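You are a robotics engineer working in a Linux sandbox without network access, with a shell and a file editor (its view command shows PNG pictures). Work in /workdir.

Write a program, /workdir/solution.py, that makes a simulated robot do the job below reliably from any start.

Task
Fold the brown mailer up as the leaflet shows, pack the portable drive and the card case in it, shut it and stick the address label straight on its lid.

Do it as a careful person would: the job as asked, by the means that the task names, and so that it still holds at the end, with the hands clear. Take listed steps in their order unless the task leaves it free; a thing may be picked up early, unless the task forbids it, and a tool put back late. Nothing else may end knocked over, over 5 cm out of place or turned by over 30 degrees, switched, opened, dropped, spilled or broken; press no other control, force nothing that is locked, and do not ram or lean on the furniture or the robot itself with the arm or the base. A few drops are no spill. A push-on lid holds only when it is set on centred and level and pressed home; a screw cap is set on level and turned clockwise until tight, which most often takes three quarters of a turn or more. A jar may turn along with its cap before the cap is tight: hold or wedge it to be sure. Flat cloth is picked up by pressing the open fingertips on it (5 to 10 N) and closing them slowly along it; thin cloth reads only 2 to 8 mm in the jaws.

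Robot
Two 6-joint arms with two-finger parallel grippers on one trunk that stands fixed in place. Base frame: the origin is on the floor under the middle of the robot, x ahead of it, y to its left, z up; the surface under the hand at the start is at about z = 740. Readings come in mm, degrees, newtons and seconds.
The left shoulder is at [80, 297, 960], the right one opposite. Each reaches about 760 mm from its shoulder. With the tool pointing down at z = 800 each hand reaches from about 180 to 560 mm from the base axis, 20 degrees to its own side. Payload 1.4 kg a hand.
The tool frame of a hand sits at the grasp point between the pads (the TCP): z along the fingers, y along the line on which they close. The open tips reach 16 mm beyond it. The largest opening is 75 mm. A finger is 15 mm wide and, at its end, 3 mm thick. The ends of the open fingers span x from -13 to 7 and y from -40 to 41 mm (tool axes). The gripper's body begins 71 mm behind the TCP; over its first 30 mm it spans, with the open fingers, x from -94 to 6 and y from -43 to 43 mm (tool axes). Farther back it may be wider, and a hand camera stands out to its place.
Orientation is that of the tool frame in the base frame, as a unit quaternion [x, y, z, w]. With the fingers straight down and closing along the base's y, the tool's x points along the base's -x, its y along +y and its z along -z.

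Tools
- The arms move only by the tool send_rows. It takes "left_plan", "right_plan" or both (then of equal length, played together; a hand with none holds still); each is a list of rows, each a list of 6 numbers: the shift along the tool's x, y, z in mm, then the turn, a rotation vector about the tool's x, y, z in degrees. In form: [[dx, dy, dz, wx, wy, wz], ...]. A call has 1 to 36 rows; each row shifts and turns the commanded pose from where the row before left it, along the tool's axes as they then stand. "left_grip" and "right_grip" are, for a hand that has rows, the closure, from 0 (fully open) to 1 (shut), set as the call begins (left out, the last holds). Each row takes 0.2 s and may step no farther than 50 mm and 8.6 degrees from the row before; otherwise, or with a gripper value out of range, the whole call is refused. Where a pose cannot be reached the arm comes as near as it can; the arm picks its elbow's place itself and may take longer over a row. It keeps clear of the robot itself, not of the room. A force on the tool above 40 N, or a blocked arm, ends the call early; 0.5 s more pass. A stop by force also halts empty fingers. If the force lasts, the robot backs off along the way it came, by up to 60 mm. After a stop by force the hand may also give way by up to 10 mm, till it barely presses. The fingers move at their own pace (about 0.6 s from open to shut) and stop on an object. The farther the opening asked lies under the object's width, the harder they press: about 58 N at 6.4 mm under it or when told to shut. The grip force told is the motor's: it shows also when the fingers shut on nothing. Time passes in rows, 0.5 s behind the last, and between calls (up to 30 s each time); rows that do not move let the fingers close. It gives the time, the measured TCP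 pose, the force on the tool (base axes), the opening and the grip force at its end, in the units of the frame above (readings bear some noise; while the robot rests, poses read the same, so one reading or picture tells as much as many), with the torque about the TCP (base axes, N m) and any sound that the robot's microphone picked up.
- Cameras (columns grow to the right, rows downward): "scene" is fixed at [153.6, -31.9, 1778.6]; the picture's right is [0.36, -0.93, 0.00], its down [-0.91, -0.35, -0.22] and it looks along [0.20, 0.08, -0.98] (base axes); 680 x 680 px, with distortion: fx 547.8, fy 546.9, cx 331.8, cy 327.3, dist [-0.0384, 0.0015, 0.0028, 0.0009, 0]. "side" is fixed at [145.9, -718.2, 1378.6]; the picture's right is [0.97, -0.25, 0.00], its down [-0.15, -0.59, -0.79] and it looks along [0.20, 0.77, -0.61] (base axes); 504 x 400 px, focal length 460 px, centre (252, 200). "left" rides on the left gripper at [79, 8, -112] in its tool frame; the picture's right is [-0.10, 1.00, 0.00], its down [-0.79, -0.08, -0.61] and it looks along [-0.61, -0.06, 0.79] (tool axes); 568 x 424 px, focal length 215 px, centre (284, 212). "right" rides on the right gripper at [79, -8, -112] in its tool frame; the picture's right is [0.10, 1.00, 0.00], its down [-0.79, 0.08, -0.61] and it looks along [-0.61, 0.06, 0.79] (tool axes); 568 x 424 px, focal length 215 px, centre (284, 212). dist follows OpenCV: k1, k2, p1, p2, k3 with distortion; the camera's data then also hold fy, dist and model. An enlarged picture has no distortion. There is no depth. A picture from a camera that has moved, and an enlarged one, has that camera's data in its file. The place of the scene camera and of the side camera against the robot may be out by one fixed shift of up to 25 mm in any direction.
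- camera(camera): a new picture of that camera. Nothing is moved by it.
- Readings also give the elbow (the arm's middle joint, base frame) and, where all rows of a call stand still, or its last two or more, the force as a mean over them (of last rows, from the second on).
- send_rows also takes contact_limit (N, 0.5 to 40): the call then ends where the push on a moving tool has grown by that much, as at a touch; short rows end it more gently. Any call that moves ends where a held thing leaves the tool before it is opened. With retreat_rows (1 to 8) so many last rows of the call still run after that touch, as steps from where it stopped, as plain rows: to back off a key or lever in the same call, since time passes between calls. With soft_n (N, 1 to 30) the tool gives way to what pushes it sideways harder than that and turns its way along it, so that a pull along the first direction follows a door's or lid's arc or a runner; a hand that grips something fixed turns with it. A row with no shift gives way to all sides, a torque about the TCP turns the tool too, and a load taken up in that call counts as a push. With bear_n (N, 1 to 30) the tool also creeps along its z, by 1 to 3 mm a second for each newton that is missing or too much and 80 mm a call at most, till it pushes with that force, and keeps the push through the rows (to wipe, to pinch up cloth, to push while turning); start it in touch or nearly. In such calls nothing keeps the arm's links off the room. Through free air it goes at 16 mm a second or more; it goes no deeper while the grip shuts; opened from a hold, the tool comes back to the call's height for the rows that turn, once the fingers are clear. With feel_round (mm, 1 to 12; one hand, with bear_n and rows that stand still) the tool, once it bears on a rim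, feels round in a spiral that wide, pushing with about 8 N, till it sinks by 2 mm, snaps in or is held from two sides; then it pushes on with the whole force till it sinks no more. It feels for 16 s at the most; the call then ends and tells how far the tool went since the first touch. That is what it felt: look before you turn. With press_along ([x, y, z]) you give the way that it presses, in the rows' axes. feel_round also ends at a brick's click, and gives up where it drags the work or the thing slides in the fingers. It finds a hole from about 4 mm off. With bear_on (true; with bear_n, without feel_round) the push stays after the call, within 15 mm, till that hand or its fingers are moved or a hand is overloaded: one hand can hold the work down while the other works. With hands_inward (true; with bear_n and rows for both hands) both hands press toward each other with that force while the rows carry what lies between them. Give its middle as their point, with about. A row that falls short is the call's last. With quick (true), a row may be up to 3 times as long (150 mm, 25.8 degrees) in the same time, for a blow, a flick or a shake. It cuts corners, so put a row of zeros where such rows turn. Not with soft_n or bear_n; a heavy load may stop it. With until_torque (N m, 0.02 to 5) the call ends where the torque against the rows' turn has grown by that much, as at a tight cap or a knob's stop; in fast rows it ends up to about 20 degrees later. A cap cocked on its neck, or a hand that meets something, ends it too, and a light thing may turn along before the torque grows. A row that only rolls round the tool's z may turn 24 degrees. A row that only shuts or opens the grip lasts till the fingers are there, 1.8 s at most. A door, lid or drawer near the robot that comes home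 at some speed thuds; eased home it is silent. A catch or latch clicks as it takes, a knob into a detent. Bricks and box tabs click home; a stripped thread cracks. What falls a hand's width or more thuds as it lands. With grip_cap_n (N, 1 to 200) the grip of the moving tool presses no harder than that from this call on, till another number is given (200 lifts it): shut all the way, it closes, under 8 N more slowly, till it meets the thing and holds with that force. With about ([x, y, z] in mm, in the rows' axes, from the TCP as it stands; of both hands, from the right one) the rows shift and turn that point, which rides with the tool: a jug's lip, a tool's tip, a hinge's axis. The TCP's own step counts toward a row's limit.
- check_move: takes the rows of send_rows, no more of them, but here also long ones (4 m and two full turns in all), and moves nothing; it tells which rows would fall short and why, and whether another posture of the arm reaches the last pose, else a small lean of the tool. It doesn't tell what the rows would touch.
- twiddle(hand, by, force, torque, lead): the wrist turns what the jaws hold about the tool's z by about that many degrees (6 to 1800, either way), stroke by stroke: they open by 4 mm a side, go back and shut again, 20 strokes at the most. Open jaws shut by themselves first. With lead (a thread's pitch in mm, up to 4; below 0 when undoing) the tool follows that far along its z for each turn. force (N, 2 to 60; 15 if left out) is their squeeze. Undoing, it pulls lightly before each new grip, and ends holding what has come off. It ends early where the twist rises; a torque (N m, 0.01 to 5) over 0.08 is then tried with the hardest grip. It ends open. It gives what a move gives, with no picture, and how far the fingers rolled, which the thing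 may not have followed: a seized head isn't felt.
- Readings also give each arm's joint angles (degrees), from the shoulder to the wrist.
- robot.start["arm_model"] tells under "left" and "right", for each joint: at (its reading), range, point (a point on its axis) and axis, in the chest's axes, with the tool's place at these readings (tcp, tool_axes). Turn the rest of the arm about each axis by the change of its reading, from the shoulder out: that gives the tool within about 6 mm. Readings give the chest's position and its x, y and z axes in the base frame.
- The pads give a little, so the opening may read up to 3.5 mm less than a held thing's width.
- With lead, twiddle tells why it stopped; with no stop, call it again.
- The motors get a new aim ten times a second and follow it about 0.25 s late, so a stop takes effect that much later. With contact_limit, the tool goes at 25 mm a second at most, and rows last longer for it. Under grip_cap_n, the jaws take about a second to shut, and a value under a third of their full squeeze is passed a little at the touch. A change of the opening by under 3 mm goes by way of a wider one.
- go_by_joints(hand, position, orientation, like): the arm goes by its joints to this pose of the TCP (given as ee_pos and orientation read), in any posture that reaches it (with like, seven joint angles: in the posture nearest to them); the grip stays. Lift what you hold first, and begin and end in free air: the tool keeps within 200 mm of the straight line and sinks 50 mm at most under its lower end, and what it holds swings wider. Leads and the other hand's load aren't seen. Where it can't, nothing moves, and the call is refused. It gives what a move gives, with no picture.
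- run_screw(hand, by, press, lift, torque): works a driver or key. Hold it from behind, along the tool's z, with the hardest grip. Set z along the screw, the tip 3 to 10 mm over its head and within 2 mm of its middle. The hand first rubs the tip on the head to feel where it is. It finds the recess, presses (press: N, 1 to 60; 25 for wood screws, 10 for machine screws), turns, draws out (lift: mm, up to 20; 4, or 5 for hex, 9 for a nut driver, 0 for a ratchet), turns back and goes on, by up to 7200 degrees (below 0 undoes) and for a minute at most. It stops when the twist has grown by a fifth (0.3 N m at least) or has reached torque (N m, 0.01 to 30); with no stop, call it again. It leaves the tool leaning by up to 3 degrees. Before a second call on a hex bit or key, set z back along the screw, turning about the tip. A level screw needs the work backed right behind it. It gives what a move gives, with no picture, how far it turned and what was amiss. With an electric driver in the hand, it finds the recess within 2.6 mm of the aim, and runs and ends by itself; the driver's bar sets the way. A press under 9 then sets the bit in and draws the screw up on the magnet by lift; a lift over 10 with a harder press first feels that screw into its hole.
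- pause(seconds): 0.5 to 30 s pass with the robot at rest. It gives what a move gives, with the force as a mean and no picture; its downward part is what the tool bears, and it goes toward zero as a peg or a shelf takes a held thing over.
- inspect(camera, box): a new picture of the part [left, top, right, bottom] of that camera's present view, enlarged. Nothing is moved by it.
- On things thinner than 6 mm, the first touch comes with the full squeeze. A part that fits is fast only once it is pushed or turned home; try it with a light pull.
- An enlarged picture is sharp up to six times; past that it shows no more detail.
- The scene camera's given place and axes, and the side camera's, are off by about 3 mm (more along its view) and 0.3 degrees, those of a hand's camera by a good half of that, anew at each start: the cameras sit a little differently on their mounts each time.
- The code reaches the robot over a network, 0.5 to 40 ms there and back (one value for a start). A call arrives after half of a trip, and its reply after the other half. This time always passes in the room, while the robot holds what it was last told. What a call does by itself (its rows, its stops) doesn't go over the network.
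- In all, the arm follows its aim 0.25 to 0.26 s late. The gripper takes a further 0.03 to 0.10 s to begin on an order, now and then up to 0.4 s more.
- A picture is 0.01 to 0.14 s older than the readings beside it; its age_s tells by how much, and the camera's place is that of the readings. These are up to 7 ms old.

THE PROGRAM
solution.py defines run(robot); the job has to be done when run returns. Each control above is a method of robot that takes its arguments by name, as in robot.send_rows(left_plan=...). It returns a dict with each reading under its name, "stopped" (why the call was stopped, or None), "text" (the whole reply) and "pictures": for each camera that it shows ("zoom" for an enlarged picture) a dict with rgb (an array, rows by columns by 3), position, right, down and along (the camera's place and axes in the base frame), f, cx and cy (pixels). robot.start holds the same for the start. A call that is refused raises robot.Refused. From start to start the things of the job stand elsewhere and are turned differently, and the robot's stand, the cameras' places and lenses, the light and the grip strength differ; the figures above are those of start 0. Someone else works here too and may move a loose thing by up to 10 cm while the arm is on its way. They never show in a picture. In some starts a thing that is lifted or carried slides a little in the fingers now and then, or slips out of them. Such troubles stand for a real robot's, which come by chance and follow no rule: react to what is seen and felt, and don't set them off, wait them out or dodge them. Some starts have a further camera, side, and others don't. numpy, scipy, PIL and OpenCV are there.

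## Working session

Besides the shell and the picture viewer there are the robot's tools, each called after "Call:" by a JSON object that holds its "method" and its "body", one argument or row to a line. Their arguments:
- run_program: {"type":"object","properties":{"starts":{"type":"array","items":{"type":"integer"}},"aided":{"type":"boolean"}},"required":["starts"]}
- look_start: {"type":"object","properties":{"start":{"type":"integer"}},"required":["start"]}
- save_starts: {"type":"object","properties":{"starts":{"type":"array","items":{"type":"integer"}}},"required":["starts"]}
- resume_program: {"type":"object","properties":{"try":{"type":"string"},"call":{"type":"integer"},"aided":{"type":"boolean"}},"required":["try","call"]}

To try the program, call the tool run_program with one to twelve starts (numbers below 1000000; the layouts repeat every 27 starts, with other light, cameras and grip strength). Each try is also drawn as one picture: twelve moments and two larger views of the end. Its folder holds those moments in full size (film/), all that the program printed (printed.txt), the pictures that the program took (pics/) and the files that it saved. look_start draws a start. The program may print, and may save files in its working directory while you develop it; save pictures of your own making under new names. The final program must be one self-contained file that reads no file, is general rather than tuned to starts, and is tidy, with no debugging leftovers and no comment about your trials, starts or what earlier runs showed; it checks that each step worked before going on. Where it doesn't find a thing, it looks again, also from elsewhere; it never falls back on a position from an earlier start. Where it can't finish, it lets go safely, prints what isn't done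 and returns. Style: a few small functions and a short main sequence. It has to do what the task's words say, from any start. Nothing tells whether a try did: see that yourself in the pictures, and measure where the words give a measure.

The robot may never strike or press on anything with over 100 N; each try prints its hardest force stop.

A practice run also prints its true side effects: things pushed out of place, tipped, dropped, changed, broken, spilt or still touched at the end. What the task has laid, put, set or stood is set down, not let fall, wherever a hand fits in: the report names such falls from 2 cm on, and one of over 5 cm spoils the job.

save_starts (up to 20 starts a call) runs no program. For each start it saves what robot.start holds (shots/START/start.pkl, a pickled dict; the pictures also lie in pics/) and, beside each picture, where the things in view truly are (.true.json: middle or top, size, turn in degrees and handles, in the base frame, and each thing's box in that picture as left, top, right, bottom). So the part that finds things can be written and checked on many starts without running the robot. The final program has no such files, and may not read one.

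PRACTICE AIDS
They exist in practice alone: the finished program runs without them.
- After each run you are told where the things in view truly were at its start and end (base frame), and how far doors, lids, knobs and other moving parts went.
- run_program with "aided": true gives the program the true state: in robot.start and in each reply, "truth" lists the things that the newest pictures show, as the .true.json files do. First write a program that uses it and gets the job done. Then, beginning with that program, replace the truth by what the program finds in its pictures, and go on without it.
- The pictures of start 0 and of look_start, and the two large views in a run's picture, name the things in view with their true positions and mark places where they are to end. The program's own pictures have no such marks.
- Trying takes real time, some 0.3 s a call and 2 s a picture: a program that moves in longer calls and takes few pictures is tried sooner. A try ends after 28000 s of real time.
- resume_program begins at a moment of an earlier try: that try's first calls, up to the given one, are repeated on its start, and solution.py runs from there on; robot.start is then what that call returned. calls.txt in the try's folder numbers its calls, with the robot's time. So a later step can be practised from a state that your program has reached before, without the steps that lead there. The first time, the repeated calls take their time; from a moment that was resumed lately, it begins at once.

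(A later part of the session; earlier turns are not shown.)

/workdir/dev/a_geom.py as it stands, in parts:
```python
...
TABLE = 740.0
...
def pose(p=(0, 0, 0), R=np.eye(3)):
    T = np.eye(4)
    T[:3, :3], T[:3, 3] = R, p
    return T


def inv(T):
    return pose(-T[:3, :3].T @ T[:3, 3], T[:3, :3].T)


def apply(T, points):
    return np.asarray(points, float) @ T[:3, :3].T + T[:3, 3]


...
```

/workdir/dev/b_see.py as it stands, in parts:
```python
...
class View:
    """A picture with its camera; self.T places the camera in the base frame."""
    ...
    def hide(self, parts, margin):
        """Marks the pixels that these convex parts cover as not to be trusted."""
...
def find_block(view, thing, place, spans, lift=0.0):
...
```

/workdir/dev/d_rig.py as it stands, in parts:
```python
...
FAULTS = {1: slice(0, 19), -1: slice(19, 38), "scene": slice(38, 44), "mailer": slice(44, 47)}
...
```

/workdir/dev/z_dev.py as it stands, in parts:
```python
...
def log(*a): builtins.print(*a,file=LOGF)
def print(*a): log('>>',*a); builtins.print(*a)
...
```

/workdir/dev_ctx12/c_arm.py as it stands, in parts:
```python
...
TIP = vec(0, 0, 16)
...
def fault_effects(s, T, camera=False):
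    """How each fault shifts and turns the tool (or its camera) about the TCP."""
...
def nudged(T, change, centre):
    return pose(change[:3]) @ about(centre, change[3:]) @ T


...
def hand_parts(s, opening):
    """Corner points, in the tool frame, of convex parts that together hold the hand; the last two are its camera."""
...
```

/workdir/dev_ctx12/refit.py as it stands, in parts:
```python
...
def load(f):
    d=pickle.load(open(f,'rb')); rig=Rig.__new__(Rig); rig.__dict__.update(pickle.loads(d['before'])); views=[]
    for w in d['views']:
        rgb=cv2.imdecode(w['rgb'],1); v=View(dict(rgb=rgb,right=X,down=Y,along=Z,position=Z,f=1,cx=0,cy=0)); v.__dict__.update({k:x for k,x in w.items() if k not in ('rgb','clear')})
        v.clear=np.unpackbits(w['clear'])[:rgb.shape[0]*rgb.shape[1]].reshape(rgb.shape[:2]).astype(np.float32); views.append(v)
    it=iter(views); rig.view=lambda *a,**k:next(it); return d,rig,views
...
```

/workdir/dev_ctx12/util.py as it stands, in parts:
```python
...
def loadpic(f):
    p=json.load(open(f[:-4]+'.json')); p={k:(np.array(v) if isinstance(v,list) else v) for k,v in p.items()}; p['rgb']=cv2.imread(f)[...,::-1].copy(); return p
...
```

View /workdir/m.png

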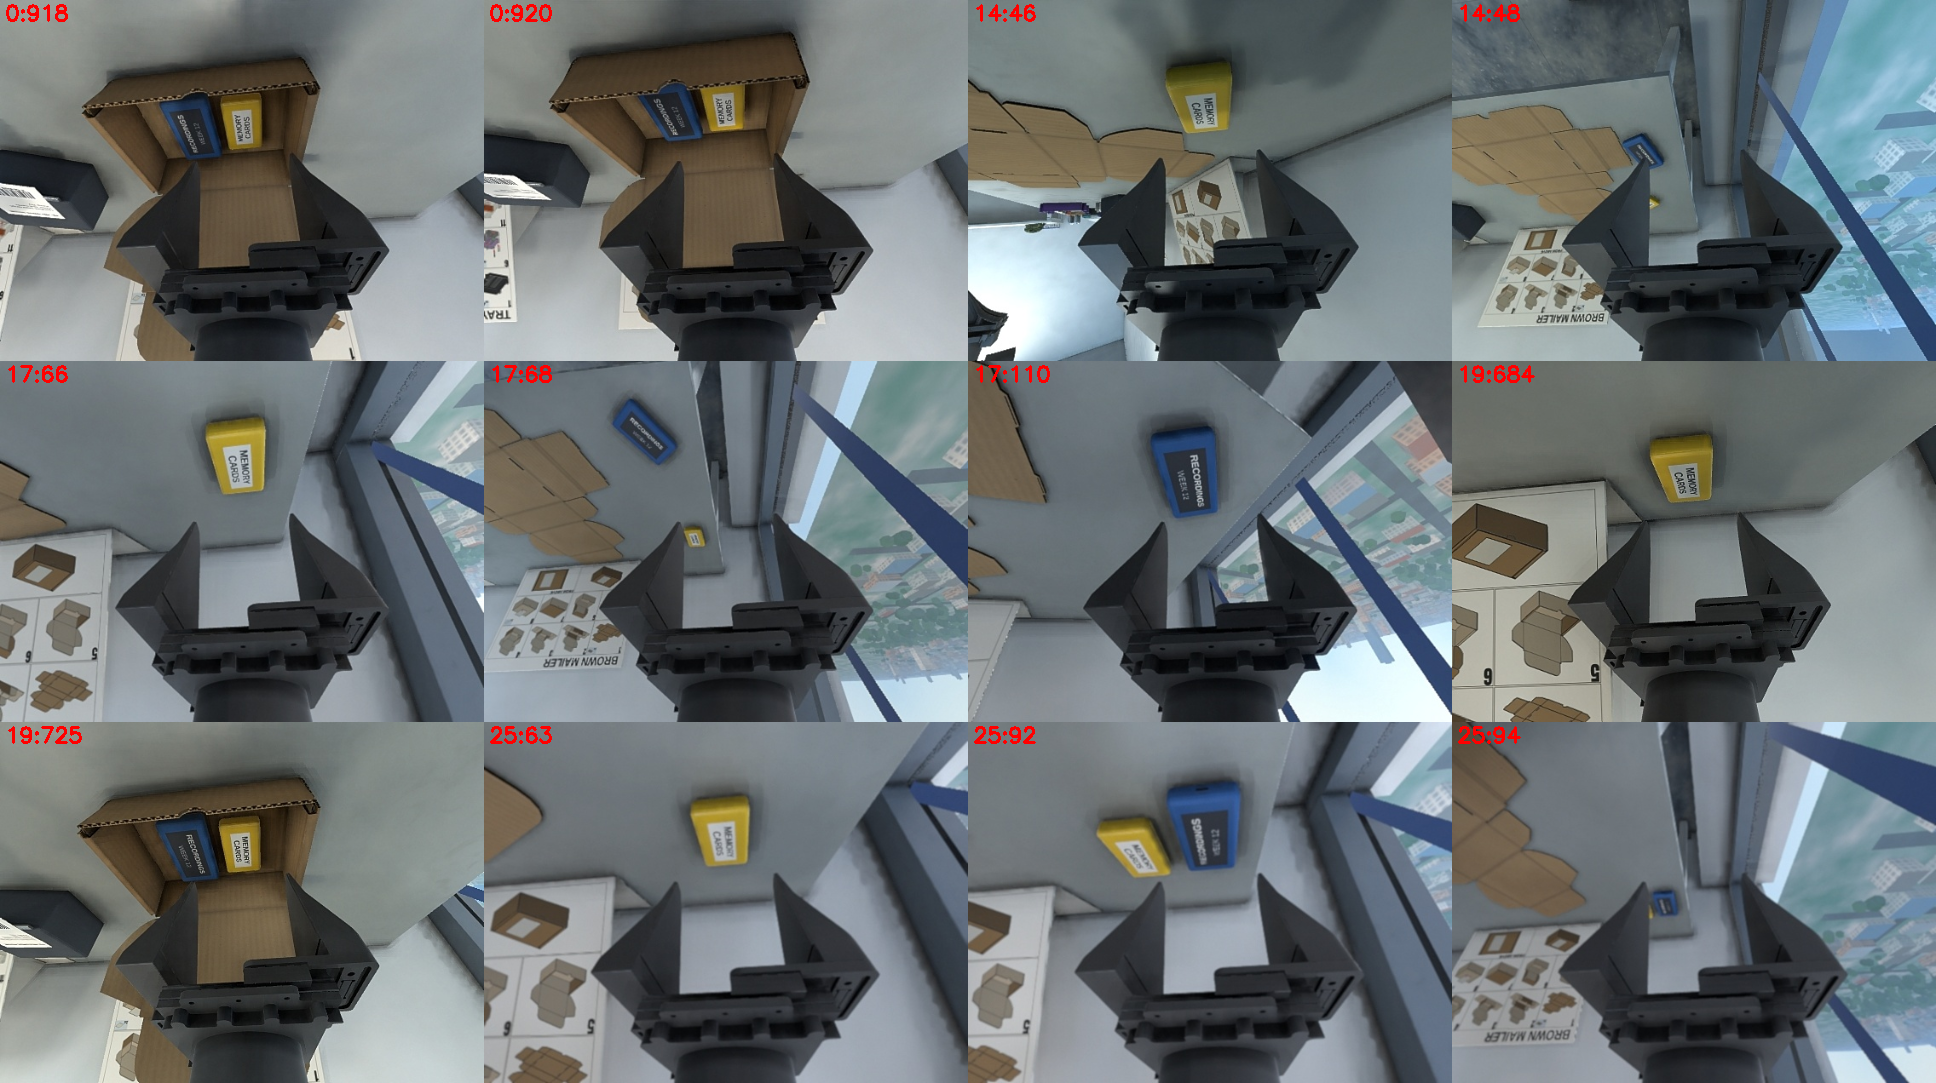

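```bash
cd /workdir && cat runs/080_start17/pics/066_left.json | tr -d ' \n' | cut -c1-600; echo; ls runs/080_start17/pics | sed -n 60,80p | tr '\n' ' '; cat dev/evalsee.py | head -20; sed -n 1,12p dev/refit.py
```

```text
048_right.png 050_left.json 050_left.png 053_left.json 053_left.png 055_left.json 055_left.png 077_left.json 077_left.png 079_left.json 079_left.png 080_scene.json 080_scene.png 082_left.json 082_left.png 085_left.json 085_left.png 086_scene.json 086_scene.png 088_left.json 088_left.png """evalsee.py half variant: refits the saved three-camera looks; earlier wrong beliefs are replaced by the truth"""
__name__='x'; exec(open('/workdir/dev/refit.py').read())
cv2.setNumThreads(1)
var=sys.argv[1]; runs=sys.argv[2].split(',') if len(sys.argv)>2 else ['079']
if os.path.exists('/workdir/dev/variants.py'): exec(open('/workdir/dev/variants.py').read())
errs={}; shares=[]; bad=[]; t=time.time()
for f in sorted(sum([glob.glob('/workdir/runs/%s_start*/look*.pkl'%r) for r in runs],[])):
    d=pickle.load(open(f,'rb'))
    if len(d['views'])<3 or not d['a'] or not any(d['a'][0]): continue
    if os.environ.get('ONLY') and os.environ['ONLY'] not in str(d['a']): continue
    d,rig,views=load(f); guesses=[dict(g) for g in d['a']]
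    if any(k[0]=='inner' and v==17 for k,v in guesses[0].items()): guesses[0]={k:18 for k in guesses[0] if k[0]=='inner'}
    if len(guesses[0])==5 and 'lid' not in guesses[0]: guesses[0].update({k:{'top':81,'inner':99}[k[0]] for k in guesses[0] if k[0] in ('top','inner')})
    named={k for g in guesses for k in g}
    rig.angles.update({k:a for k,a in d['ta'].items() if k not in named})
    d['kw'].setdefault('crease',list(guesses[-1])[0] if len(guesses[-1])==1 else None); rig.look([v.camera for v in views],*guesses,**d['kw']); shares.append(rig.share)
    e={k:rig.angles[k]-a for k,a in d['ta'].items() if k in named}
    for k,v in e.items(): errs.setdefault(k if isinstance(k,str) else k[0],[]).append(v)
    b=['%s=%.0f(%.0f)'%(nm(k),d['ta'][k],rig.angles[k]) for k,v in e.items() if abs(v)>float(os.environ.get('TOL',3.5))]
    if b: bad.append('%s/%s %s'%(f.split('/')[-2][9:],f[-8:-4],' '.join(b)))
"""refit.py RUN[:START] [pattern]: repeats the saved looks with the present code"""
import glob,sys,time
for f in sorted(glob.glob('/workdir/dev/[a-h]_*.py'))+['/workdir/dev/util.py']: exec(open(f).read())
src=open('/workdir/dev/z_dev.py').read(); exec(src[src.index('def nm('):src.index('def caller')]); exec(src[src.index('def overlay'):src.index('def state')])
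def load(f):
    d=pickle.load(open(f,'rb')); rig=Rig.__new__(Rig); rig.__dict__.update(pickle.loads(d['before'])); views=[]
    for w in d['views']:
        rgb=cv2.imdecode(w['rgb'],1); v=View(dict(rgb=rgb,right=X,down=Y,along=Z,position=Z,f=1,cx=0,cy=0)); v.__dict__.update({k:x for k,x in w.items() if k not in ('rgb','clear')})
        v.clear=np.unpackbits(w['clear'])[:rgb.shape[0]*rgb.shape[1]].reshape(rgb.shape[:2]).astype(np.float32); views.append(v)
    it=iter(views); rig.view=lambda *a,**k:next(it); return d,rig,views
if __name__=='__main__':
    run,st=(sys.argv[1].split(':')+['*'])[:2]; pat=sys.argv[2].split(',') if len(sys.argv)>2 else ['*']; out=[]cat: runs/080_start17/pics/066_left.json: No such file or directory
```

```bash
cd /workdir && sed -n 60,70p runs/080_start17/calls.txt | cut -c1-200; ls runs/080_start17/pics/*.png | wc -l; ls runs/080_start17/r*.jpg | wc -l; cat runs/080_start17/pics/077_left.json | tr -d ' \n' | cut -c1-500; echo; cat dev/util.py | head -30
```

```text
60 66.7 s send_rows
61 67.4 s send_rows
62 68.1 s send_rows
63 69.8 s send_rows
64 71.2 s send_rows
65 72.4 s send_rows
66 72.4 s camera
67 74.9 s send_rows
68 74.9 s camera
69 75.5 s camera
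70 79.1 s send_rows
151
147
{"position":[454.2,292.9,887.9],"right":[0.1132,0.9919,0.0582],"down":[0.4784,-0.1058,0.8717],"along":[0.8708,-0.0708,-0.4865],"f":215.4,"cx":284.0,"cy":212.0,"age_s":0.038}

import json,glob,pickle,sys,os
np.set_printoptions(precision=1, suppress=True, linewidth=200)
def loadpic(f):
    p=json.load(open(f[:-4]+'.json')); p={k:(np.array(v) if isinstance(v,list) else v) for k,v in p.items()}; p['rgb']=cv2.imread(f)[...,::-1].copy(); return p
def true_box(things):
    seen={t['name']:t for t in things}
    m=seen['brown mailer']; a=m['yaw']+90; A=[];B=[]
    return on_table(*m['centre'][:2],a)
def shot_truth(s):
    th=[]
    for f in glob.glob(f'/workdir/shots/{s}/pics/*.true.json'): th+=json.load(open(f))['things']
    seen={t['name']:t for t in th}
    C={'back wall':(93.2,0),'front wall':(-92.7,0),'lid':(184.5,0)}
    for s_,n in ((1,'left '),(-1,'right ')):
        C.update({n+'back ear':(91.7,122.5*s_),n+'front ear':(-91.7,122.5*s_),n+'inner wall':(0,199.1*s_),n+'outer wall':(0,130*s_),n+'wall top':(0,164.9*s_),n+'lid wing':(185.8,110.2*s_)})
    A=[(0,0)];B=[seen['brown mailer']['centre'][:2]]
    for k,v in C.items():
        if 'brown mailer '+k in seen: A.append(v);B.append(seen['brown mailer '+k]['centre'][:2])
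    A=np.array(A,float);B=np.array(B);a=A-A.mean(0);b=B-B.mean(0)
    h=np.degrees(np.arctan2(np.sum(a[:,0]*b[:,1]-a[:,1]*b[:,0]),np.sum(a*b)))
    c=B.mean(0)-turn(Z*h)[:2,:2]@A.mean(0)
    return on_table(*c,h),seen
def draw(view,T,angles,im=None,col=(0,255,0),scale=1):
    im=cv2.resize(view.rgb[...,::-1].copy(),None,fx=scale,fy=scale,interpolation=cv2.INTER_CUBIC) if im is None else im
    poses=folded(angles)
    for n,p in PANELS.items():
        q=(view.pixels(apply(T@poses[n],p[3]))+.5)*scale-.5
        cv2.polylines(im,[(np.clip(q,-5000,5000)*16).astype(np.int32)],True,col,1,cv2.LINE_AA,4)
    return im
def tile(ims,cols,out='/workdir/m.png'):
```

```bash
cd /workdir && cat > dev/blockset.py <<'E'
"""collects the sightings of loose things from the logs into blocks.pkl"""
__name__='x'; exec(open('/workdir/dev/refit.py').read())
import ast
MOUNT={1:pose((79,8,-112),Rotation.from_matrix(np.array([[-.1,1,0],[-.79,-.08,-.61],[-.61,-.06,.79]]).T).as_matrix()),-1:pose((79,-8,-112),Rotation.from_matrix(np.array([[.1,1,0],[-.79,.08,-.61],[-.61,.06,.79]]).T).as_matrix())}
out=[]
for d in sorted(sum([glob.glob('/workdir/runs/%s_start*'%r) for r in sys.argv[1].split(',')],[])):
    pics=[f for f in sorted(glob.glob(d+'/pics/*.png'),key=lambda f:int(f.split('/')[-1].split('_')[0])) if not f.split('/')[-1].startswith('000')]
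    rs=sorted(glob.glob(d+'/r0*.jpg')+glob.glob(d+'/r1*.jpg'))
    if len(pics)!=len(rs): print('skip',d,len(pics),len(rs)); continue
    byn={int(r.split('/')[-1][1:5]):p for r,p in zip(rs,pics)}
    cks=[pickle.load(open(f,'rb')) for f in glob.glob(d+'/ck_*.pkl')]; cks=sorted([c for c in cks if c['n']>0],key=lambda c:c['n'])
    for l in open(d+'/log.txt'):
        m=re.match(r'(\d+) (drive|card case) (1|scene|in box) ([\d.-]+) \[(.*?)\] true (\(.*\))',l)
        if not m: continue
        n=int(m[1]); c=[k for k in cks if k['n']<=n][-1]; cam='scene' if m[3]=='scene' else 1; p=loadpic(byn[n]); v=View(p)
        if cam==1:
            R=v.T@inv(MOUNT[1]); T=nudged(v.T,fault_effects(1,R,True)@c['mean'][FAULTS[1]],R[:3,3]); tip=apply(R,TIP)[2]-TABLE
        else: T=nudged(v.T,c['mean'][FAULTS['scene']],v.T[:3,3]); R=None; tip=999
        t=ast.literal_eval(m[6]); mt=c['truth'].get('brown mailer'); err=c['mean'][44:46]-mt['centre'][:2]
        out.append(dict(run=d.split('/')[-1],n=n,thing=m[2],cam=m[3],share=float(m[4]),place=np.array(m[5].split(),float),true=np.r_[t[0][:2]+err,t[1]],z=t[0][2],file=byn[n],T=T,tip=tip))
pickle.dump(out,open('/workdir/blocks.pkl','wb')); print(len(out))
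E
python3 dev/blockset.py 078,079,080
cat > dev/blockeval.py <<'E'
__name__='x'; exec(open('/workdir/dev/refit.py').read())
cv2.setNumThreads(1)
D=pickle.load(open('/workdir/blocks.pkl','rb'))
def vw(d):
    v=View(loadpic(d['file'])); v.T=d['T']
    if d['cam']!='scene':
        M=pose((79,8,-112),Rotation.from_matrix(np.array([[-.1,1,0],[-.79,-.08,-.61],[-.61,-.06,.79]]).T).as_matrix()); v.hide([apply(v.T@inv(M),p) for p in hand_parts(1,75)[:6]],5)
    return v
E
cat > /tmp/t1.py <<'E'
exec(open('/workdir/dev/blockeval.py').read())
seen=set()
for d in D:
    if d['cam']!='1' or d['tip']>90: continue
    key=(d['run'],d['thing'],int(d['true'][0]/40),int(d['true'][1]/40))
    if key in seen: continue
    seen.add(key); v=vw(d)
    r=[(find_block(v,d['thing'],d['true'],(24,24,12),lift),lift) for lift in (-18,-12,-6,0,6)]
    b=max(r,key=lambda x:x[0][0])
    print(d['run'],d['n'],d['thing'][:5],d['true'][:2].round(),' '.join('%.2f'%x[0][0] for x in r),b[1],(b[0][1]-d['true'])[:2].round(),(r[3][0][1]-d['true'])[:2].round())
E
python3 /tmp/t1.py
```

```text
620
078_start0 42 drive [408. 312.] 0.44 0.74 0.94 0.76 0.35 -6 [-2.  5.] [-3.  0.]
078_start0 57 drive [580. 288.] 0.41 0.82 0.94 0.71 0.37 -6 [3. 3.] [-3.  3.]
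078_start0 59 card  [208. 290.] 0.35 0.70 0.90 0.94 0.86 0 [-3.  0.] [-3.  0.]
078_start0 73 card  [341. 292.] 0.35 0.71 0.84 0.56 0.33 -6 [3. 1.] [-3.  1.]
078_start0 92 card  [575. 372.] 0.47 0.84 0.92 0.73 0.40 -6 [3. 2.] [-2.  2.]
078_start10 43 card  [580. 209.] 0.54 0.91 0.91 0.60 0.40 -6 [1. 2.] [-3.  5.]
078_start10 59 card  [577. 274.] 0.57 0.92 0.92 0.63 0.41 -6 [1. 5.] [-5.  5.]
078_start10 61 drive [358. 282.] 0.33 0.74 0.92 0.68 0.40 -6 [3. 1.] [-2.  3.]
078_start10 72 drive [466. 317.] 0.65 0.76 0.79 0.67 0.57 -6 [6. 1.] [-2.  2.]
078_start10 90 drive [575. 351.] 0.53 0.92 0.90 0.56 0.25 -12 [7. 3.] [-2.  4.]
078_start12 44 card  [546. 106.] 0.87 0.89 0.62 0.29 0.21 -12 [-5.  7.] [-9. -1.]
078_start12 72 card  [571. 210.] 0.53 0.87 0.91 0.70 0.38 -6 [5. 3.] [0. 3.]
078_start12 74 drive [405. 197.] 0.26 0.57 0.84 0.66 0.25 -6 [ 6. -5.] [1. 3.]
078_start12 90 drive [668. 271.] 0.48 0.82 0.92 0.55 0.24 -6 [5. 1.] [1. 2.]
078_start14 44 drive [459. 260.] 0.44 0.86 0.94 0.62 0.31 -6 [1. 3.] [-3.  1.]
078_start14 59 drive [572. 280.] 0.54 0.93 0.94 0.58 0.26 -6 [0. 3.] [-3.  3.]
078_start7 43 card  [456. 330.] 0.45 0.80 0.91 0.77 0.40 -6 [ 0. -1.] [-3.  4.]
078_start7 58 card  [573. 262.] 0.54 0.91 0.93 0.65 0.35 -6 [-1.  4.] [-6.  4.]
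078_start7 60 drive [296. 253.] 0.34 0.79 0.92 0.83 0.52 -6 [ 0. -1.] [-3.  2.]
078_start7 92 drive [570. 329.] 0.47 0.89 0.91 0.57 0.29 -6 [-1.  5.] [-4.  5.]
078_start9 43 drive [356. 427.] 0.33 0.67 0.95 0.83 0.45 -6 [5. 3.] [-1.  1.]
078_start9 58 drive [581. 407.] 0.46 0.87 0.95 0.65 0.35 -6 [ 3. -1.] [-1. -1.]
079_start0 42 drive [416. 311.] 0.46 0.79 0.94 0.72 0.33 -6 [-8.  5.] [-9.  1.]
079_start0 52 card  [208. 290.] 0.34 0.71 0.91 0.94 0.87 0 [-3. -1.] [-3. -1.]
079_start0 62 drive [455. 312.] 0.53 0.79 0.93 0.68 0.33 -6 [0. 6.] [-3.  0.]
079_start0 78 drive [581. 280.] 0.47 0.86 0.94 0.66 0.35 -6 [3. 3.] [-3.  3.]
079_start0 80 card  [257. 291.] 0.74 0.90 0.93 0.90 0.69 -6 [-3.  1.] [-4.  0.]
079_start0 96 card  [344. 289.] 0.32 0.64 0.82 0.57 0.34 -6 [4. 1.] [-1.  2.]
079_start0 114 card  [576. 362.] 0.50 0.86 0.92 0.70 0.38 -6 [3. 3.] [-3.  3.]
079_start10 43 card  [580. 209.] 0.57 0.91 0.90 0.57 0.35 -12 [ 7. -1.] [-1.  5.]
079_start10 58 card  [575. 275.] 0.56 0.92 0.92 0.63 0.39 -6 [2. 3.] [-3.  3.]
079_start10 60 drive [358. 282.] 0.32 0.73 0.92 0.70 0.37 -6 [4. 1.] [-1.  3.]
079_start10 72 drive [563. 354.] 0.51 0.47 0.44 0.40 0.40 -18 [33.  9.] [-2.  3.]
079_start12 44 card  [547. 107.] 0.81 0.46 0.23 0.22 0.20 -18 [-17.  11.] [-30.  -9.]
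079_start12 68 drive [406. 198.] 0.48 0.83 0.91 0.59 0.24 -6 [ 3. -1.] [-1.  3.]
079_start12 83 drive [584. 221.] 0.53 0.90 0.93 0.59 0.26 -6 [4. 2.] [-1.  3.]
079_start12 101 card  [562. 296.] 0.50 0.80 0.89 0.66 0.30 -6 [5. 1.] [-1.  2.]
079_start14 44 drive [459. 261.] 0.42 0.85 0.94 0.65 0.33 -6 [2. 3.] [-3.  1.]
079_start14 59 drive [573. 277.] 0.55 0.94 0.93 0.57 0.26 -12 [7. 2.] [-3.  2.]
079_start7 43 card  [456. 330.] 0.47 0.81 0.90 0.71 0.33 -6 [0. 0.] [-3.  5.]
079_start7 60 card  [573. 265.] 0.52 0.89 0.92 0.60 0.35 -6 [0. 5.] [-5.  5.]
079_start7 62 drive [296. 253.] 0.38 0.82 0.92 0.79 0.51 -6 [0. 0.] [-3.  3.]
079_start7 75 drive [571. 301.] 0.53 0.90 0.90 0.60 0.41 -12 [5. 3.] [-4.  5.]
079_start7 103 drive [563. 329.] 0.46 0.87 0.92 0.56 0.24 -6 [0. 5.] [-3.  6.]
079_start9 43 drive [356. 427.] 0.33 0.72 0.95 0.83 0.47 -6 [5. 3.] [-1.  1.]
079_start9 58 drive [581. 406.] 0.53 0.91 0.94 0.60 0.28 -6 [ 1. -1.] [-3. -1.]
080_start0 42 drive [408. 312.] 0.43 0.77 0.94 0.73 0.34 -6 [-3.  5.] [-3.  0.]
080_start0 59 drive [584. 284.] 0.40 0.71 0.94 0.77 0.37 -6 [5. 2.] [-1.  3.]
080_start0 63 card  [208. 290.] 0.32 0.66 0.90 0.94 0.88 0 [-3. -1.] [-3. -1.]
080_start0 79 card  [341. 292.] 0.30 0.65 0.84 0.61 0.36 -6 [5. 0.] [-1.  1.]
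080_start0 96 card  [539. 356.] 0.32 0.32 0.34 0.34 0.33 -6 [7. 5.] [-5.  3.]
080_start0 115 card  [575. 366.] 0.47 0.75 0.92 0.79 0.42 -6 [5. 3.] [-1.  3.]
080_start0 935 card  [406.  18.] 0.26 0.28 0.13 0.15 0.23 -12 [31. -1.] [5. 0.]
080_start0 969 card  [399.  48.] 0.03 0.11 0.17 0.27 0.06 0 [23. -0.] [23. -0.]
080_start12 44 card  [547. 107.] 0.63 0.33 0.22 0.20 0.20 -18 [-21.   9.] [-27.   2.]
080_start12 64 card  [572. 220.] 0.47 0.73 0.90 0.78 0.41 -6 [7. 3.] [1. 3.]
080_start12 68 drive [406. 198.] 0.26 0.58 0.85 0.55 0.17 -6 [ 5. -2.] [1. 4.]
080_start12 85 drive [673. 280.] 0.43 0.68 0.92 0.59 0.23 -6 [7. 3.] [0. 4.]
080_start14 44 card  [659. 206.] 0.30 0.56 0.82 0.59 0.17 -6 [ 5. -4.] [1. 3.]
080_start14 79 drive [458. 261.] 0.43 0.87 0.95 0.69 0.36 -6 [2. 3.] [-3.  1.]
080_start14 96 drive [572. 281.] 0.49 0.90 0.95 0.60 0.26 -6 [2. 3.] [-3.  4.]
080_start14 768 drive [571. 280.] 0.52 0.93 0.94 0.59 0.26 -6 [1. 3.] [-2.  3.]
080_start14 823 card  [407.   7.] 0.42 0.34 0.44 0.37 0.13 -6 [23.  0.] [18.  1.]
080_start14 880 card  [399.  54.] 0.38 0.31 0.36 0.42 0.27 0 [6. 0.] [6. 0.]
080_start17 44 card  [515. 157.] 0.36 0.69 0.81 0.61 0.27 -6 [11. -9.] [  9. -13.]
080_start17 46 card  [483. 204.] 0.49 0.68 0.73 0.47 0.41 -6 [ 9. -2.] [ 8. -7.]
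080_start17 66 card  [569. 286.] 0.93 0.91 0.58 0.36 0.24 -18 [11. -9.] [-11.  -9.]
080_start17 110 drive [295. 258.] 0.93 0.92 0.60 0.44 0.25 -18 [5. 7.] [-11.  -3.]
080_start19 44 drive [500. 308.] 0.44 0.79 0.93 0.67 0.27 -6 [4. 7.] [-1.  3.]
080_start19 60 drive [571. 301.] 0.37 0.67 0.94 0.76 0.32 -6 [7. 5.] [1. 5.]
080_start19 64 card  [421. 204.] 0.29 0.56 0.83 0.75 0.26 -6 [11.  6.] [1. 3.]
080_start19 82 card  [672. 209.] 0.48 0.74 0.89 0.63 0.21 -6 [7. 5.] [-1.  5.]
080_start19 742 card  [407.  17.] 0.41 0.31 0.34 0.22 0.04 -18 [30.  0.] [4. 1.]
080_start19 773 card  [401.  42.] 0.34 0.35 0.45 0.34 0.17 -6 [23.  1.] [5. 1.]
080_start19 787 card  [399.  50.] 0.46 0.36 0.29 0.27 0.11 -18 [32.  1.] [2. 1.]
080_start22 44 card  [494. 269.] 0.51 0.86 0.91 0.64 0.31 -6 [0. 2.] [-3.  6.]
080_start22 62 card  [579. 237.] 0.50 0.86 0.92 0.69 0.40 -6 [2. 3.] [-3.  3.]
080_start22 66 drive [281. 162.] 0.65 0.93 0.95 0.83 0.55 -6 [-1.  0.] [-3.  1.]
080_start22 83 drive [345. 166.] 0.43 0.83 0.94 0.67 0.31 -6 [3. 0.] [-3.  1.]
080_start22 103 drive [565. 308.] 0.46 0.85 0.94 0.61 0.29 -6 [1. 4.] [-4.  4.]
080_start25 43 card  [432. 190.] 0.60 0.83 0.82 0.51 0.19 -12 [ 4. -7.] [-1.  3.]
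080_start25 61 card  [575. 219.] 0.62 0.86 0.79 0.53 0.27 -12 [ 5. -1.] [-5.  0.]
080_start25 72 drive [307. 258.] 0.43 0.75 0.91 0.64 0.23 -6 [1. 2.] [-2. -2.]
080_start25 90 drive [562. 291.] 0.70 0.90 0.75 0.47 0.23 -12 [ 3. -1.] [-5. -1.]
080_start3 42 drive [538. 178.] 0.40 0.80 0.93 0.60 0.30 -6 [ 6. -1.] [1. 1.]
080_start3 58 drive [581. 222.] 0.43 0.83 0.93 0.61 0.29 -6 [ 5. -1.] [ 1. -1.]
080_start3 62 card  [429. 230.] 0.49 0.84 0.94 0.82 0.38 -6 [ 7. -2.] [ 1. -1.]
080_start3 79 card  [550. 284.] 0.47 0.83 0.93 0.78 0.45 -6 [ 7. -1.] [ 1. -1.]
080_start7 43 card  [456. 330.] 0.48 0.83 0.91 0.71 0.34 -6 [-1.  0.] [-3.  5.]
080_start7 58 drive [296. 253.] 0.37 0.81 0.92 0.81 0.52 -6 [-1. -1.] [-4.  2.]
080_start7 75 drive [578. 255.] 0.37 0.73 0.91 0.62 0.32 -6 [2. 3.] [-3.  3.]
080_start7 79 card  [494. 306.] 0.47 0.60 0.85 0.76 0.33 -6 [ 2. -2.] [-3.  4.]
080_start7 97 card  [573. 337.] 0.50 0.83 0.92 0.71 0.34 -6 [1. 5.] [-5.  5.]
080_start9 43 drive [356. 427.] 0.38 0.81 0.95 0.78 0.44 -6 [3. 1.] [-2.  0.]
080_start9 60 drive [583. 410.] 0.48 0.86 0.95 0.60 0.29 -6 [ 2. -1.] [-3. -1.]
080_start9 808 card  [675. 298.] 0.35 0.59 0.88 0.74 0.28 -6 [ 6. -5.] [-1. -1.]
```

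```bash
cd /workdir && head -24 runs/080_start17/log.txt | cut -c1-140; python3 - <<'E'
import pickle,glob,numpy as np
np.set_printoptions(precision=1,suppress=True,linewidth=220)
print('az sh el pi ya ro | sag5 | xyz | tilt2 | cam3')
for s in (0,7,9,12,14,22,3,17,19,25):
    c=pickle.load(open(f'runs/080_start{s}/ck_job1.pkl','rb')); print('%2d L'%s,c['mean'][:19],'scene',c['mean'][38:44])
for s in (0,7,9,12,14,22,3,17,19,25):
    c=pickle.load(open(f'runs/080_start{s}/ck_job1.pkl','rb')); print('%2d R'%s,c['mean'][19:38])
print(np.sqrt(np.diag(c['cov']))[:19])
E
grep -E "touched|F " runs/080_start17/log.txt | head -5
```

```text
== 0 finding the things 0 t=0 real 0 cpu 0
2 mailer 1 0.18 [ 322. -128.   18.] true ([377.0, -102.0, 741.0], -80.0)
3 mailer -1 0.49 [ 374. -124.   13.] true ([377.0, -102.0, 741.0], -80.0)
7 look survey/calibrate q0.96 box 381 -98 10 err 4 4 0  
10 look survey/calibrate q0.98 box 390 -103 10 err 13 -1 -0  
13 look survey/calibrate q0.95 box 389 -91 10 err 12 11 -0  
16 look survey/calibrate q0.97 box 390 -93 10 err 13 9 -0  
20 look survey/calibrate q0.95 box 379 -97 10 err 2 5 -0  
23 look survey/calibrate q0.98 box 378 -98 10 err 1 4 -0  
26 look survey/calibrate q0.97 box 377 -99 10 err 0 3 -0  
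29 look survey/calibrate q0.97 box 377 -99 10 err 0 3 -0  
33 look survey/calibrate q0.88 box 375 -101 10 err -2 1 -0  
35 leaflet 1 0.65 [640. -76.   0.] true []
37 drive 1 0.67 [288.  267.3  34. ] true ([297.0, 257.0, 749.0], 34.0)
39 card case 1 0.27 [497.3 165.4  61. ] true ([523.0, 148.0, 748.0], 61.0)
40 card case scene 0.77 [522.  145.3  61. ] true ([523.0, 148.0, 748.0], 61.0)
42 label -1 0.84 [ 472.  -437.3   -2. ] true ([476.0, -432.0, 815.0], -92.0)
== 1 making room 42 t=46 real 75 cpu 7
42 card case goal 32.00 [570. 274.   0.] true ([523.0, 148.0, 748.0], 61.0)
44 card case 1 0.61 [523.4 144.   60. ] true ([517.0, 156.0, 749.0], 61.0)
46 card case 1 0.51 [490.8 196.8  64. ] true ([485.0, 203.0, 748.0], 65.0)
48 card case 1 0.48 [486.2 195.6  64. ] true ([485.0, 203.0, 748.0], 65.0)
53 gripped l at 164 273 -1 54 -18 -24 lag -2 0 -1 F 0 -1 0 w 45.2
63 set l at 261 334 -4 -10 -28 5 lag -2 1 -1 F -0 -1 2 w 54.2
az sh el pi ya ro | sag5 | xyz | tilt2 | cam3
 0 L [-0.2 -0.1 -0.2 -1.9 -1.1 -3.3  0.1 -0.   0.3  0.1 -0.  -8.2  0.8 -0.1  0.1  0.2  1.5 -0.3 -0.5] scene [ 16.   -0.4 -13.8  -0.1  -0.3  -0.1]
 7 L [-0.5  0.6  0.6  4.  -1.6  2.3  0.   0.1  0.2  0.1 -0.  13.4 -0.9 -0.2  0.2 -0.3 -0.2  1.3  0.4] scene [-15.    3.5 -17.8   0.3  -0.2   0.2]
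 9 L [ 0.4  0.2  0.3 -1.3  1.   0.5  0.1  0.1  0.3 -0.1 -0.  -1.1 -1.5 -0.6 -0.1 -0.5  0.6  1.8  0.7] scene [ 10.3  14.5 -17.3   0.2   0.1   0. ]
12 L [-0.1 -0.2 -0.1 -1.9 -0.9 -1.4  0.1 -0.1 -0.6  0.4  0.  -2.8  0.7  0.2  0.1  0.1  0.6  1.2 -1.2] scene [ -9.   -6.  -16.8  -0.1  -0.1  -0.1]
14 L [ 0.6  0.4  0.2  1.9  1.2 -0.9  0.1 -0.1  0.1 -0.1 -0.   1.5  0.9  0.4  0.2 -0.4 -1.1  0.4  0.4] scene [-11.1   7.3 -13.8   0.1   0.2  -0. ]
22 L [-0.5  0.5  0.4 -0.9 -3.1  0.4  0.   0.  -0.3 -0.   0.  -1.4 -2.  -1.   0.2 -0.3 -2.   1.5  1. ] scene [  5.2  13.4 -13.7   0.1  -0.2   0. ]
 3 L [-0.7  0.1  0.2 -1.7 -0.8 -0.2  0.1  0.   0.   0.   0.  -5.3 -2.8  0.3  0.1 -0.  -1.3  0.8  0.4] scene [  3.6   5.1 -17.9   0.1  -0.1  -0.1]
17 L [ -1.   -0.9   1.6  -8.   -1.6  -1.5  -0.2   0.7   0.7  -0.   -0.  -16.3  -1.1   0.3  -1.4   1.1  -1.3   2.6  -1.6] scene [  8.9   0.6 -11.9  -0.1   0.   -0.1]
19 L [-0.5  0.1 -0.1  3.7 -2.5 -0.5  0.2 -0.1 -0.4  0.3 -0.  -2.5  1.6 -0.3  0.1 -0.5  2.4  1.6 -0.1] scene [  3.3  -1.1 -20.7   0.    0.1   0.1]
25 L [ 0.7  0.2  0.  -1.6  2.2 -2.   0.1 -0.1 -0.2 -0.1 -0.  -3.1  1.5 -0.4 -0.1  0.2 -1.3  0.4  0.7] scene [ -6.8   1.1 -14.5  -0.   -0.1  -0.2]
 0 R [ 0.1  0.1  0.3 -0.7 -0.9 -2.2  0.2  0.   0.7  0.1  0.   2.4 -0.8  1.5  0.  -0.7 -0.1  0.1 -1.1]
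 7 R [ 0.2  0.1  0.1 -1.2  0.8  1.7  0.1 -0.1  0.3 -0.  -0.  -8.5  0.7  0.9 -0.3 -0.5 -0.3  0.2 -0.4]
 9 R [-0.4  0.3 -0.2  0.1  0.2 -0.2  0.  -0.1 -0.5  0.   0.  -2.5  0.6 -0.6 -0.3 -0.  -1.8 -1.2  0.6]
12 R [ 0.   0.1 -0.1 -0.5 -0.3 -0.5  0.  -0.   0.4 -0.  -0.   5.4 -0.4  0.3 -0.2 -0.1 -0.3 -0.2 -0.1]
14 R [-0.3  0.2  0.4  1.4 -1.5 -0.8  0.1 -0.   0.4  0.1 -0.   2.2 -1.3  0.2 -0.1 -0.5  0.7 -0.6  0.2]
22 R [-0.4 -0.2  0.4 -1.4 -2.  -0.3  0.1  0.   0.2 -0.2 -0.  -0.5  1.2  0.3 -0.1 -0.2 -1.9 -0.9  0.6]
 3 R [ 0.8  0.1  0.6  1.1  3.4 -2.2 -0.1  0.1  0.3  0.1 -0.   4.1  2.4 -0.4 -0.  -0.2  0.5 -1.5  0.2]
17 R [-1.   0.3  0.3  3.  -1.5  2.3  0.1  0.1  0.4 -0.1  0.  13.2  1.   1.3 -0.1 -0.3 -1.4 -0.8 -0. ]
19 R [-1.1  0.3  0.5  2.4 -3.3  2.2  0.2  0.1  0.6 -0.  -0.   1.5 -1.6  0.8 -0.  -0.7  1.9  0.3 -0.6]
25 R [ 0.3  0.3 -0.   0.9  0.3 -3.1 -0.   0.   0.9  0.2 -0.   5.8 -1.5  0.8 -0.1 -0.4  3.   0.9 -1.6]
[0.4 0.8 0.7 0.5 0.4 0.4 0.1 0.2 0.7 0.5 0.5 5.  2.4 2.5 0.4 0.4 0.7 0.7 1.2]
53 gripped l at 164 273 -1 54 -18 -24 lag -2 0 -1 F 0 -1 0 w 45.2
63 set l at 261 334 -4 -10 -28 5 lag -2 1 -1 F -0 -1 2 w 54.2
268 towed 1 l at 47 141 -0 -92 -5 20 lag -26 24 -8 F 3 -3 11 w 0.0
268 towed r at 42 133 2 -92 -6 12 lag -27 -8 -5 F 5 3 9 w 0.0
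278 towed 9 l at 42 140 -0 -89 4 15 lag 19 1 -3 F -5 -1 9 w 0.0
```

```bash
cd /workdir && grep -E "gripped|set l" runs/080_start*/log.txt | sed 's/runs.080_//; s/.log.txt//' | cut -c1-100
```

```text
start0:47 gripped l at 31 287 5 105 7 -27 lag -0 1 -0 F 1 1 0 w 53.6
start0:56 set l at 201 328 2 21 -26 -10 lag 1 1 -1 F -0 -1 1 w 61.5
start0:68 gripped l at -149 197 6 58 19 17 lag -0 -1 0 F -1 0 -0 w 46.4
start0:76 set l at -25 247 5 21 24 9 lag 2 -0 -2 F 2 2 2 w 54.3
start0:88 gripped l at -23 249 5 21 -26 -10 lag -0 -1 1 F 1 -0 -1 w 45.8
start0:103 gripped l at 137 379 5 19 -27 -9 lag -0 0 0 F 1 1 0 w 45.3
start0:112 set l at 166 401 2 21 -26 -10 lag -1 -0 -2 F -0 0 1 w 54.3
start0:885 gripped l at 183 302 5 -2 -28 1 lag 0 0 0 F -1 0 1 w 53.3
start0:894 set l at 4 -27 9 -0 -28 -0 lag 0 -1 -1 F -1 1 1 w 62.1
start0:905 gripped l at 176 381 6 -1 -28 1 lag -1 1 -0 F -2 -0 0 w 45.2
start0:915 set l at 3 35 5 -0 -28 -0 lag 1 0 -1 F -1 1 0 w 54.1
start12:52 gripped l at 259 179 5 37 -23 -16 lag -0 1 1 F 2 -2 1 w 45.3
start12:61 set l at 330 273 2 -25 -26 12 lag -0 0 -1 F -1 -0 1 w 54.0
start12:73 gripped l at 173 322 5 -77 -9 39 lag -2 1 -0 F 1 -1 0 w 53.5
start12:82 set l at 451 284 1 -25 -37 17 lag -4 1 -4 F -1 0 3 w 61.6
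start14:84 gripped l at 17 278 5 14 -27 -7 lag -1 -1 0 F -1 -1 0 w 53.7
start14:93 set l at 132 293 -1 -3 -28 1 lag 0 -1 0 F -2 -0 1 w 61.3
start14:112 gripped l at 221 213 4 -61 -20 35 lag -1 -0 -0 F 3 -1 -1 w 45.4
start14:123 set l at 203 218 3 -3 -41 2 lag -5 1 -7 F 1 0 -1 w 54.4
start14:773 gripped l at 176 305 4 -2 -28 1 lag 0 1 1 F -0 0 1 w 53.7
start14:783 set l at 5 -30 9 -0 -28 -0 lag -1 2 -5 F 1 -1 -0 w 61.6
start14:794 gripped l at 245 238 3 -2 -28 1 lag -0 0 1 F -1 -0 0 w 45.3
start14:803 set l at 4 35 9 -1 -28 0 lag 0 0 -3 F 0 0 1 w 54.3
start17:53 gripped l at 164 273 -1 54 -18 -24 lag -2 0 -1 F 0 -1 0 w 45.2
start17:63 set l at 261 334 -4 -10 -28 5 lag -2 1 -1 F -0 -1 2 w 54.2
start19:49 gripped l at 247 368 3 32 -24 -15 lag -0 0 1 F 0 1 2 w 53.5
start19:57 set l at 316 348 2 -10 -28 6 lag 0 2 -2 F -1 -1 6 w 61.4
start19:69 gripped l at 151 280 5 11 -39 -8 lag -1 0 -1 F -0 -0 -0 w 45.3
start19:79 set l at 399 241 2 -11 -40 8 lag -2 2 -5 F 1 -0 4 w 54.4
start19:666 gripped l at 171 314 3 1 -28 -0 lag -1 -0 -0 F 0 -0 -0 w 53.5
start19:676 set l at 7 -31 5 0 -28 1 lag -3 3 -4 F 0 0 5 w 61.8
start19:714 gripped l at 271 222 3 0 -35 0 lag -2 -1 2 F 2 0 0 w 45.1
start19:722 set l at 6 35 7 0 -36 -0 lag -3 -1 -1 F -1 1 4 w 54.3
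start22:50 gripped l at 320 276 4 -69 -10 26 lag -2 0 1 F -1 1 0 w 45.3
start22:59 set l at 376 206 -1 -26 -25 12 lag -1 3 1 F -0 0 0 w 54.3
start22:71 gripped l at 75 264 5 -33 0 -0 lag 2 2 -0 F 0 0 -0 w 53.6
start22:80 set l at 135 241 -0 -26 0 -0 lag 0 0 -1 F 0 -0 0 w 62.5
start22:92 gripped l at 136 242 5 -26 -25 12 lag 1 -2 -0 F -0 1 1 w 53.7
start22:100 set l at 396 276 3 -26 -25 12 lag 1 -0 -1 F -1 0 2 w 62.3
start22:753 gripped l at 144 339 5 3 -28 -2 lag 1 -1 0 F -1 -1 1 w 53.6
start22:764 set l at 4 -25 2 0 -28 -0 lag 0 -3 -1 F -1 2 1 w 61.2
start22:776 gripped l at 164 272 4 2 -28 -1 lag -1 -2 -1 F 1 0 1 w 45.1
start22:788 set l at 4 37 4 0 -28 -0 lag -0 -2 -3 F -2 1 1 w 54.1
start25:48 gripped l at 240 222 6 -78 -6 28 lag 1 1 -1 F 0 -0 -1 w 44.9
start25:58 set l at 381 199 0 -21 -26 10 lag -0 2 -2 F -0 1 1 w 54.3
start25:77 gripped l at 145 328 6 45 -20 -20 lag -0 0 -1 F -1 -0 -1 w 53.4
start25:87 set l at 396 270 -0 -21 -26 10 lag 0 0 -2 F -1 -0 1 w 62.6
start3:47 gripped l at 65 321 5 9 -28 -5 lag 0 -2 0 F -1 0 1 w 53.2
start3:55 set l at 96 368 5 14 -27 -7 lag 0 -2 -3 F -0 -0 0 w 62.1
start3:67 gripped l at -53 344 5 15 -27 -7 lag -0 0 0 F -1 -0 1 w 45.2
start3:76 set l at 51 426 4 14 -27 -7 lag -1 1 -4 F 0 0 0 w 54.1
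start7:50 gripped l at 357 200 1 -85 -3 28 lag 1 1 1 F 1 -1 3 w 45.4
start7:65 gripped l at 179 222 2 -68 -6 14 lag -0 0 0 F -1 0 -0 w 53.4
start7:72 set l at 418 67 -1 -34 -12 8 lag 2 0 2 F 0 -0 0 w 61.6
start7:86 gripped l at 375 159 1 -61 -14 24 lag -1 -1 2 F 1 -1 2 w 45.3
start7:94 set l at 455 138 -1 -34 -23 16 lag 2 1 -1 F -4 -0 6 w 54.1
start9:48 gripped l at -153 225 5 44 -20 -19 lag -0 1 0 F -0 0 0 w 53.4
start9:57 set l at 59 307 4 26 -25 -12 lag 0 -1 -5 F -1 -0 -0 w 62.5
start9:793 gripped l at 190 422 5 -2 -28 1 lag -1 1 0 F -1 -1 1 w 53.6
start9:802 set l at 4 -28 9 -0 -28 0 lag 0 0 -3 F -0 -1 0 w 62.7
start9:813 gripped l at 280 305 5 -27 -32 16 lag -0 2 1 F -1 -1 -1 w 45.3
start9:824 set l at 4 34 7 -0 -36 -0 lag 0 1 -6 F -1 0 -0 w 54.3
```

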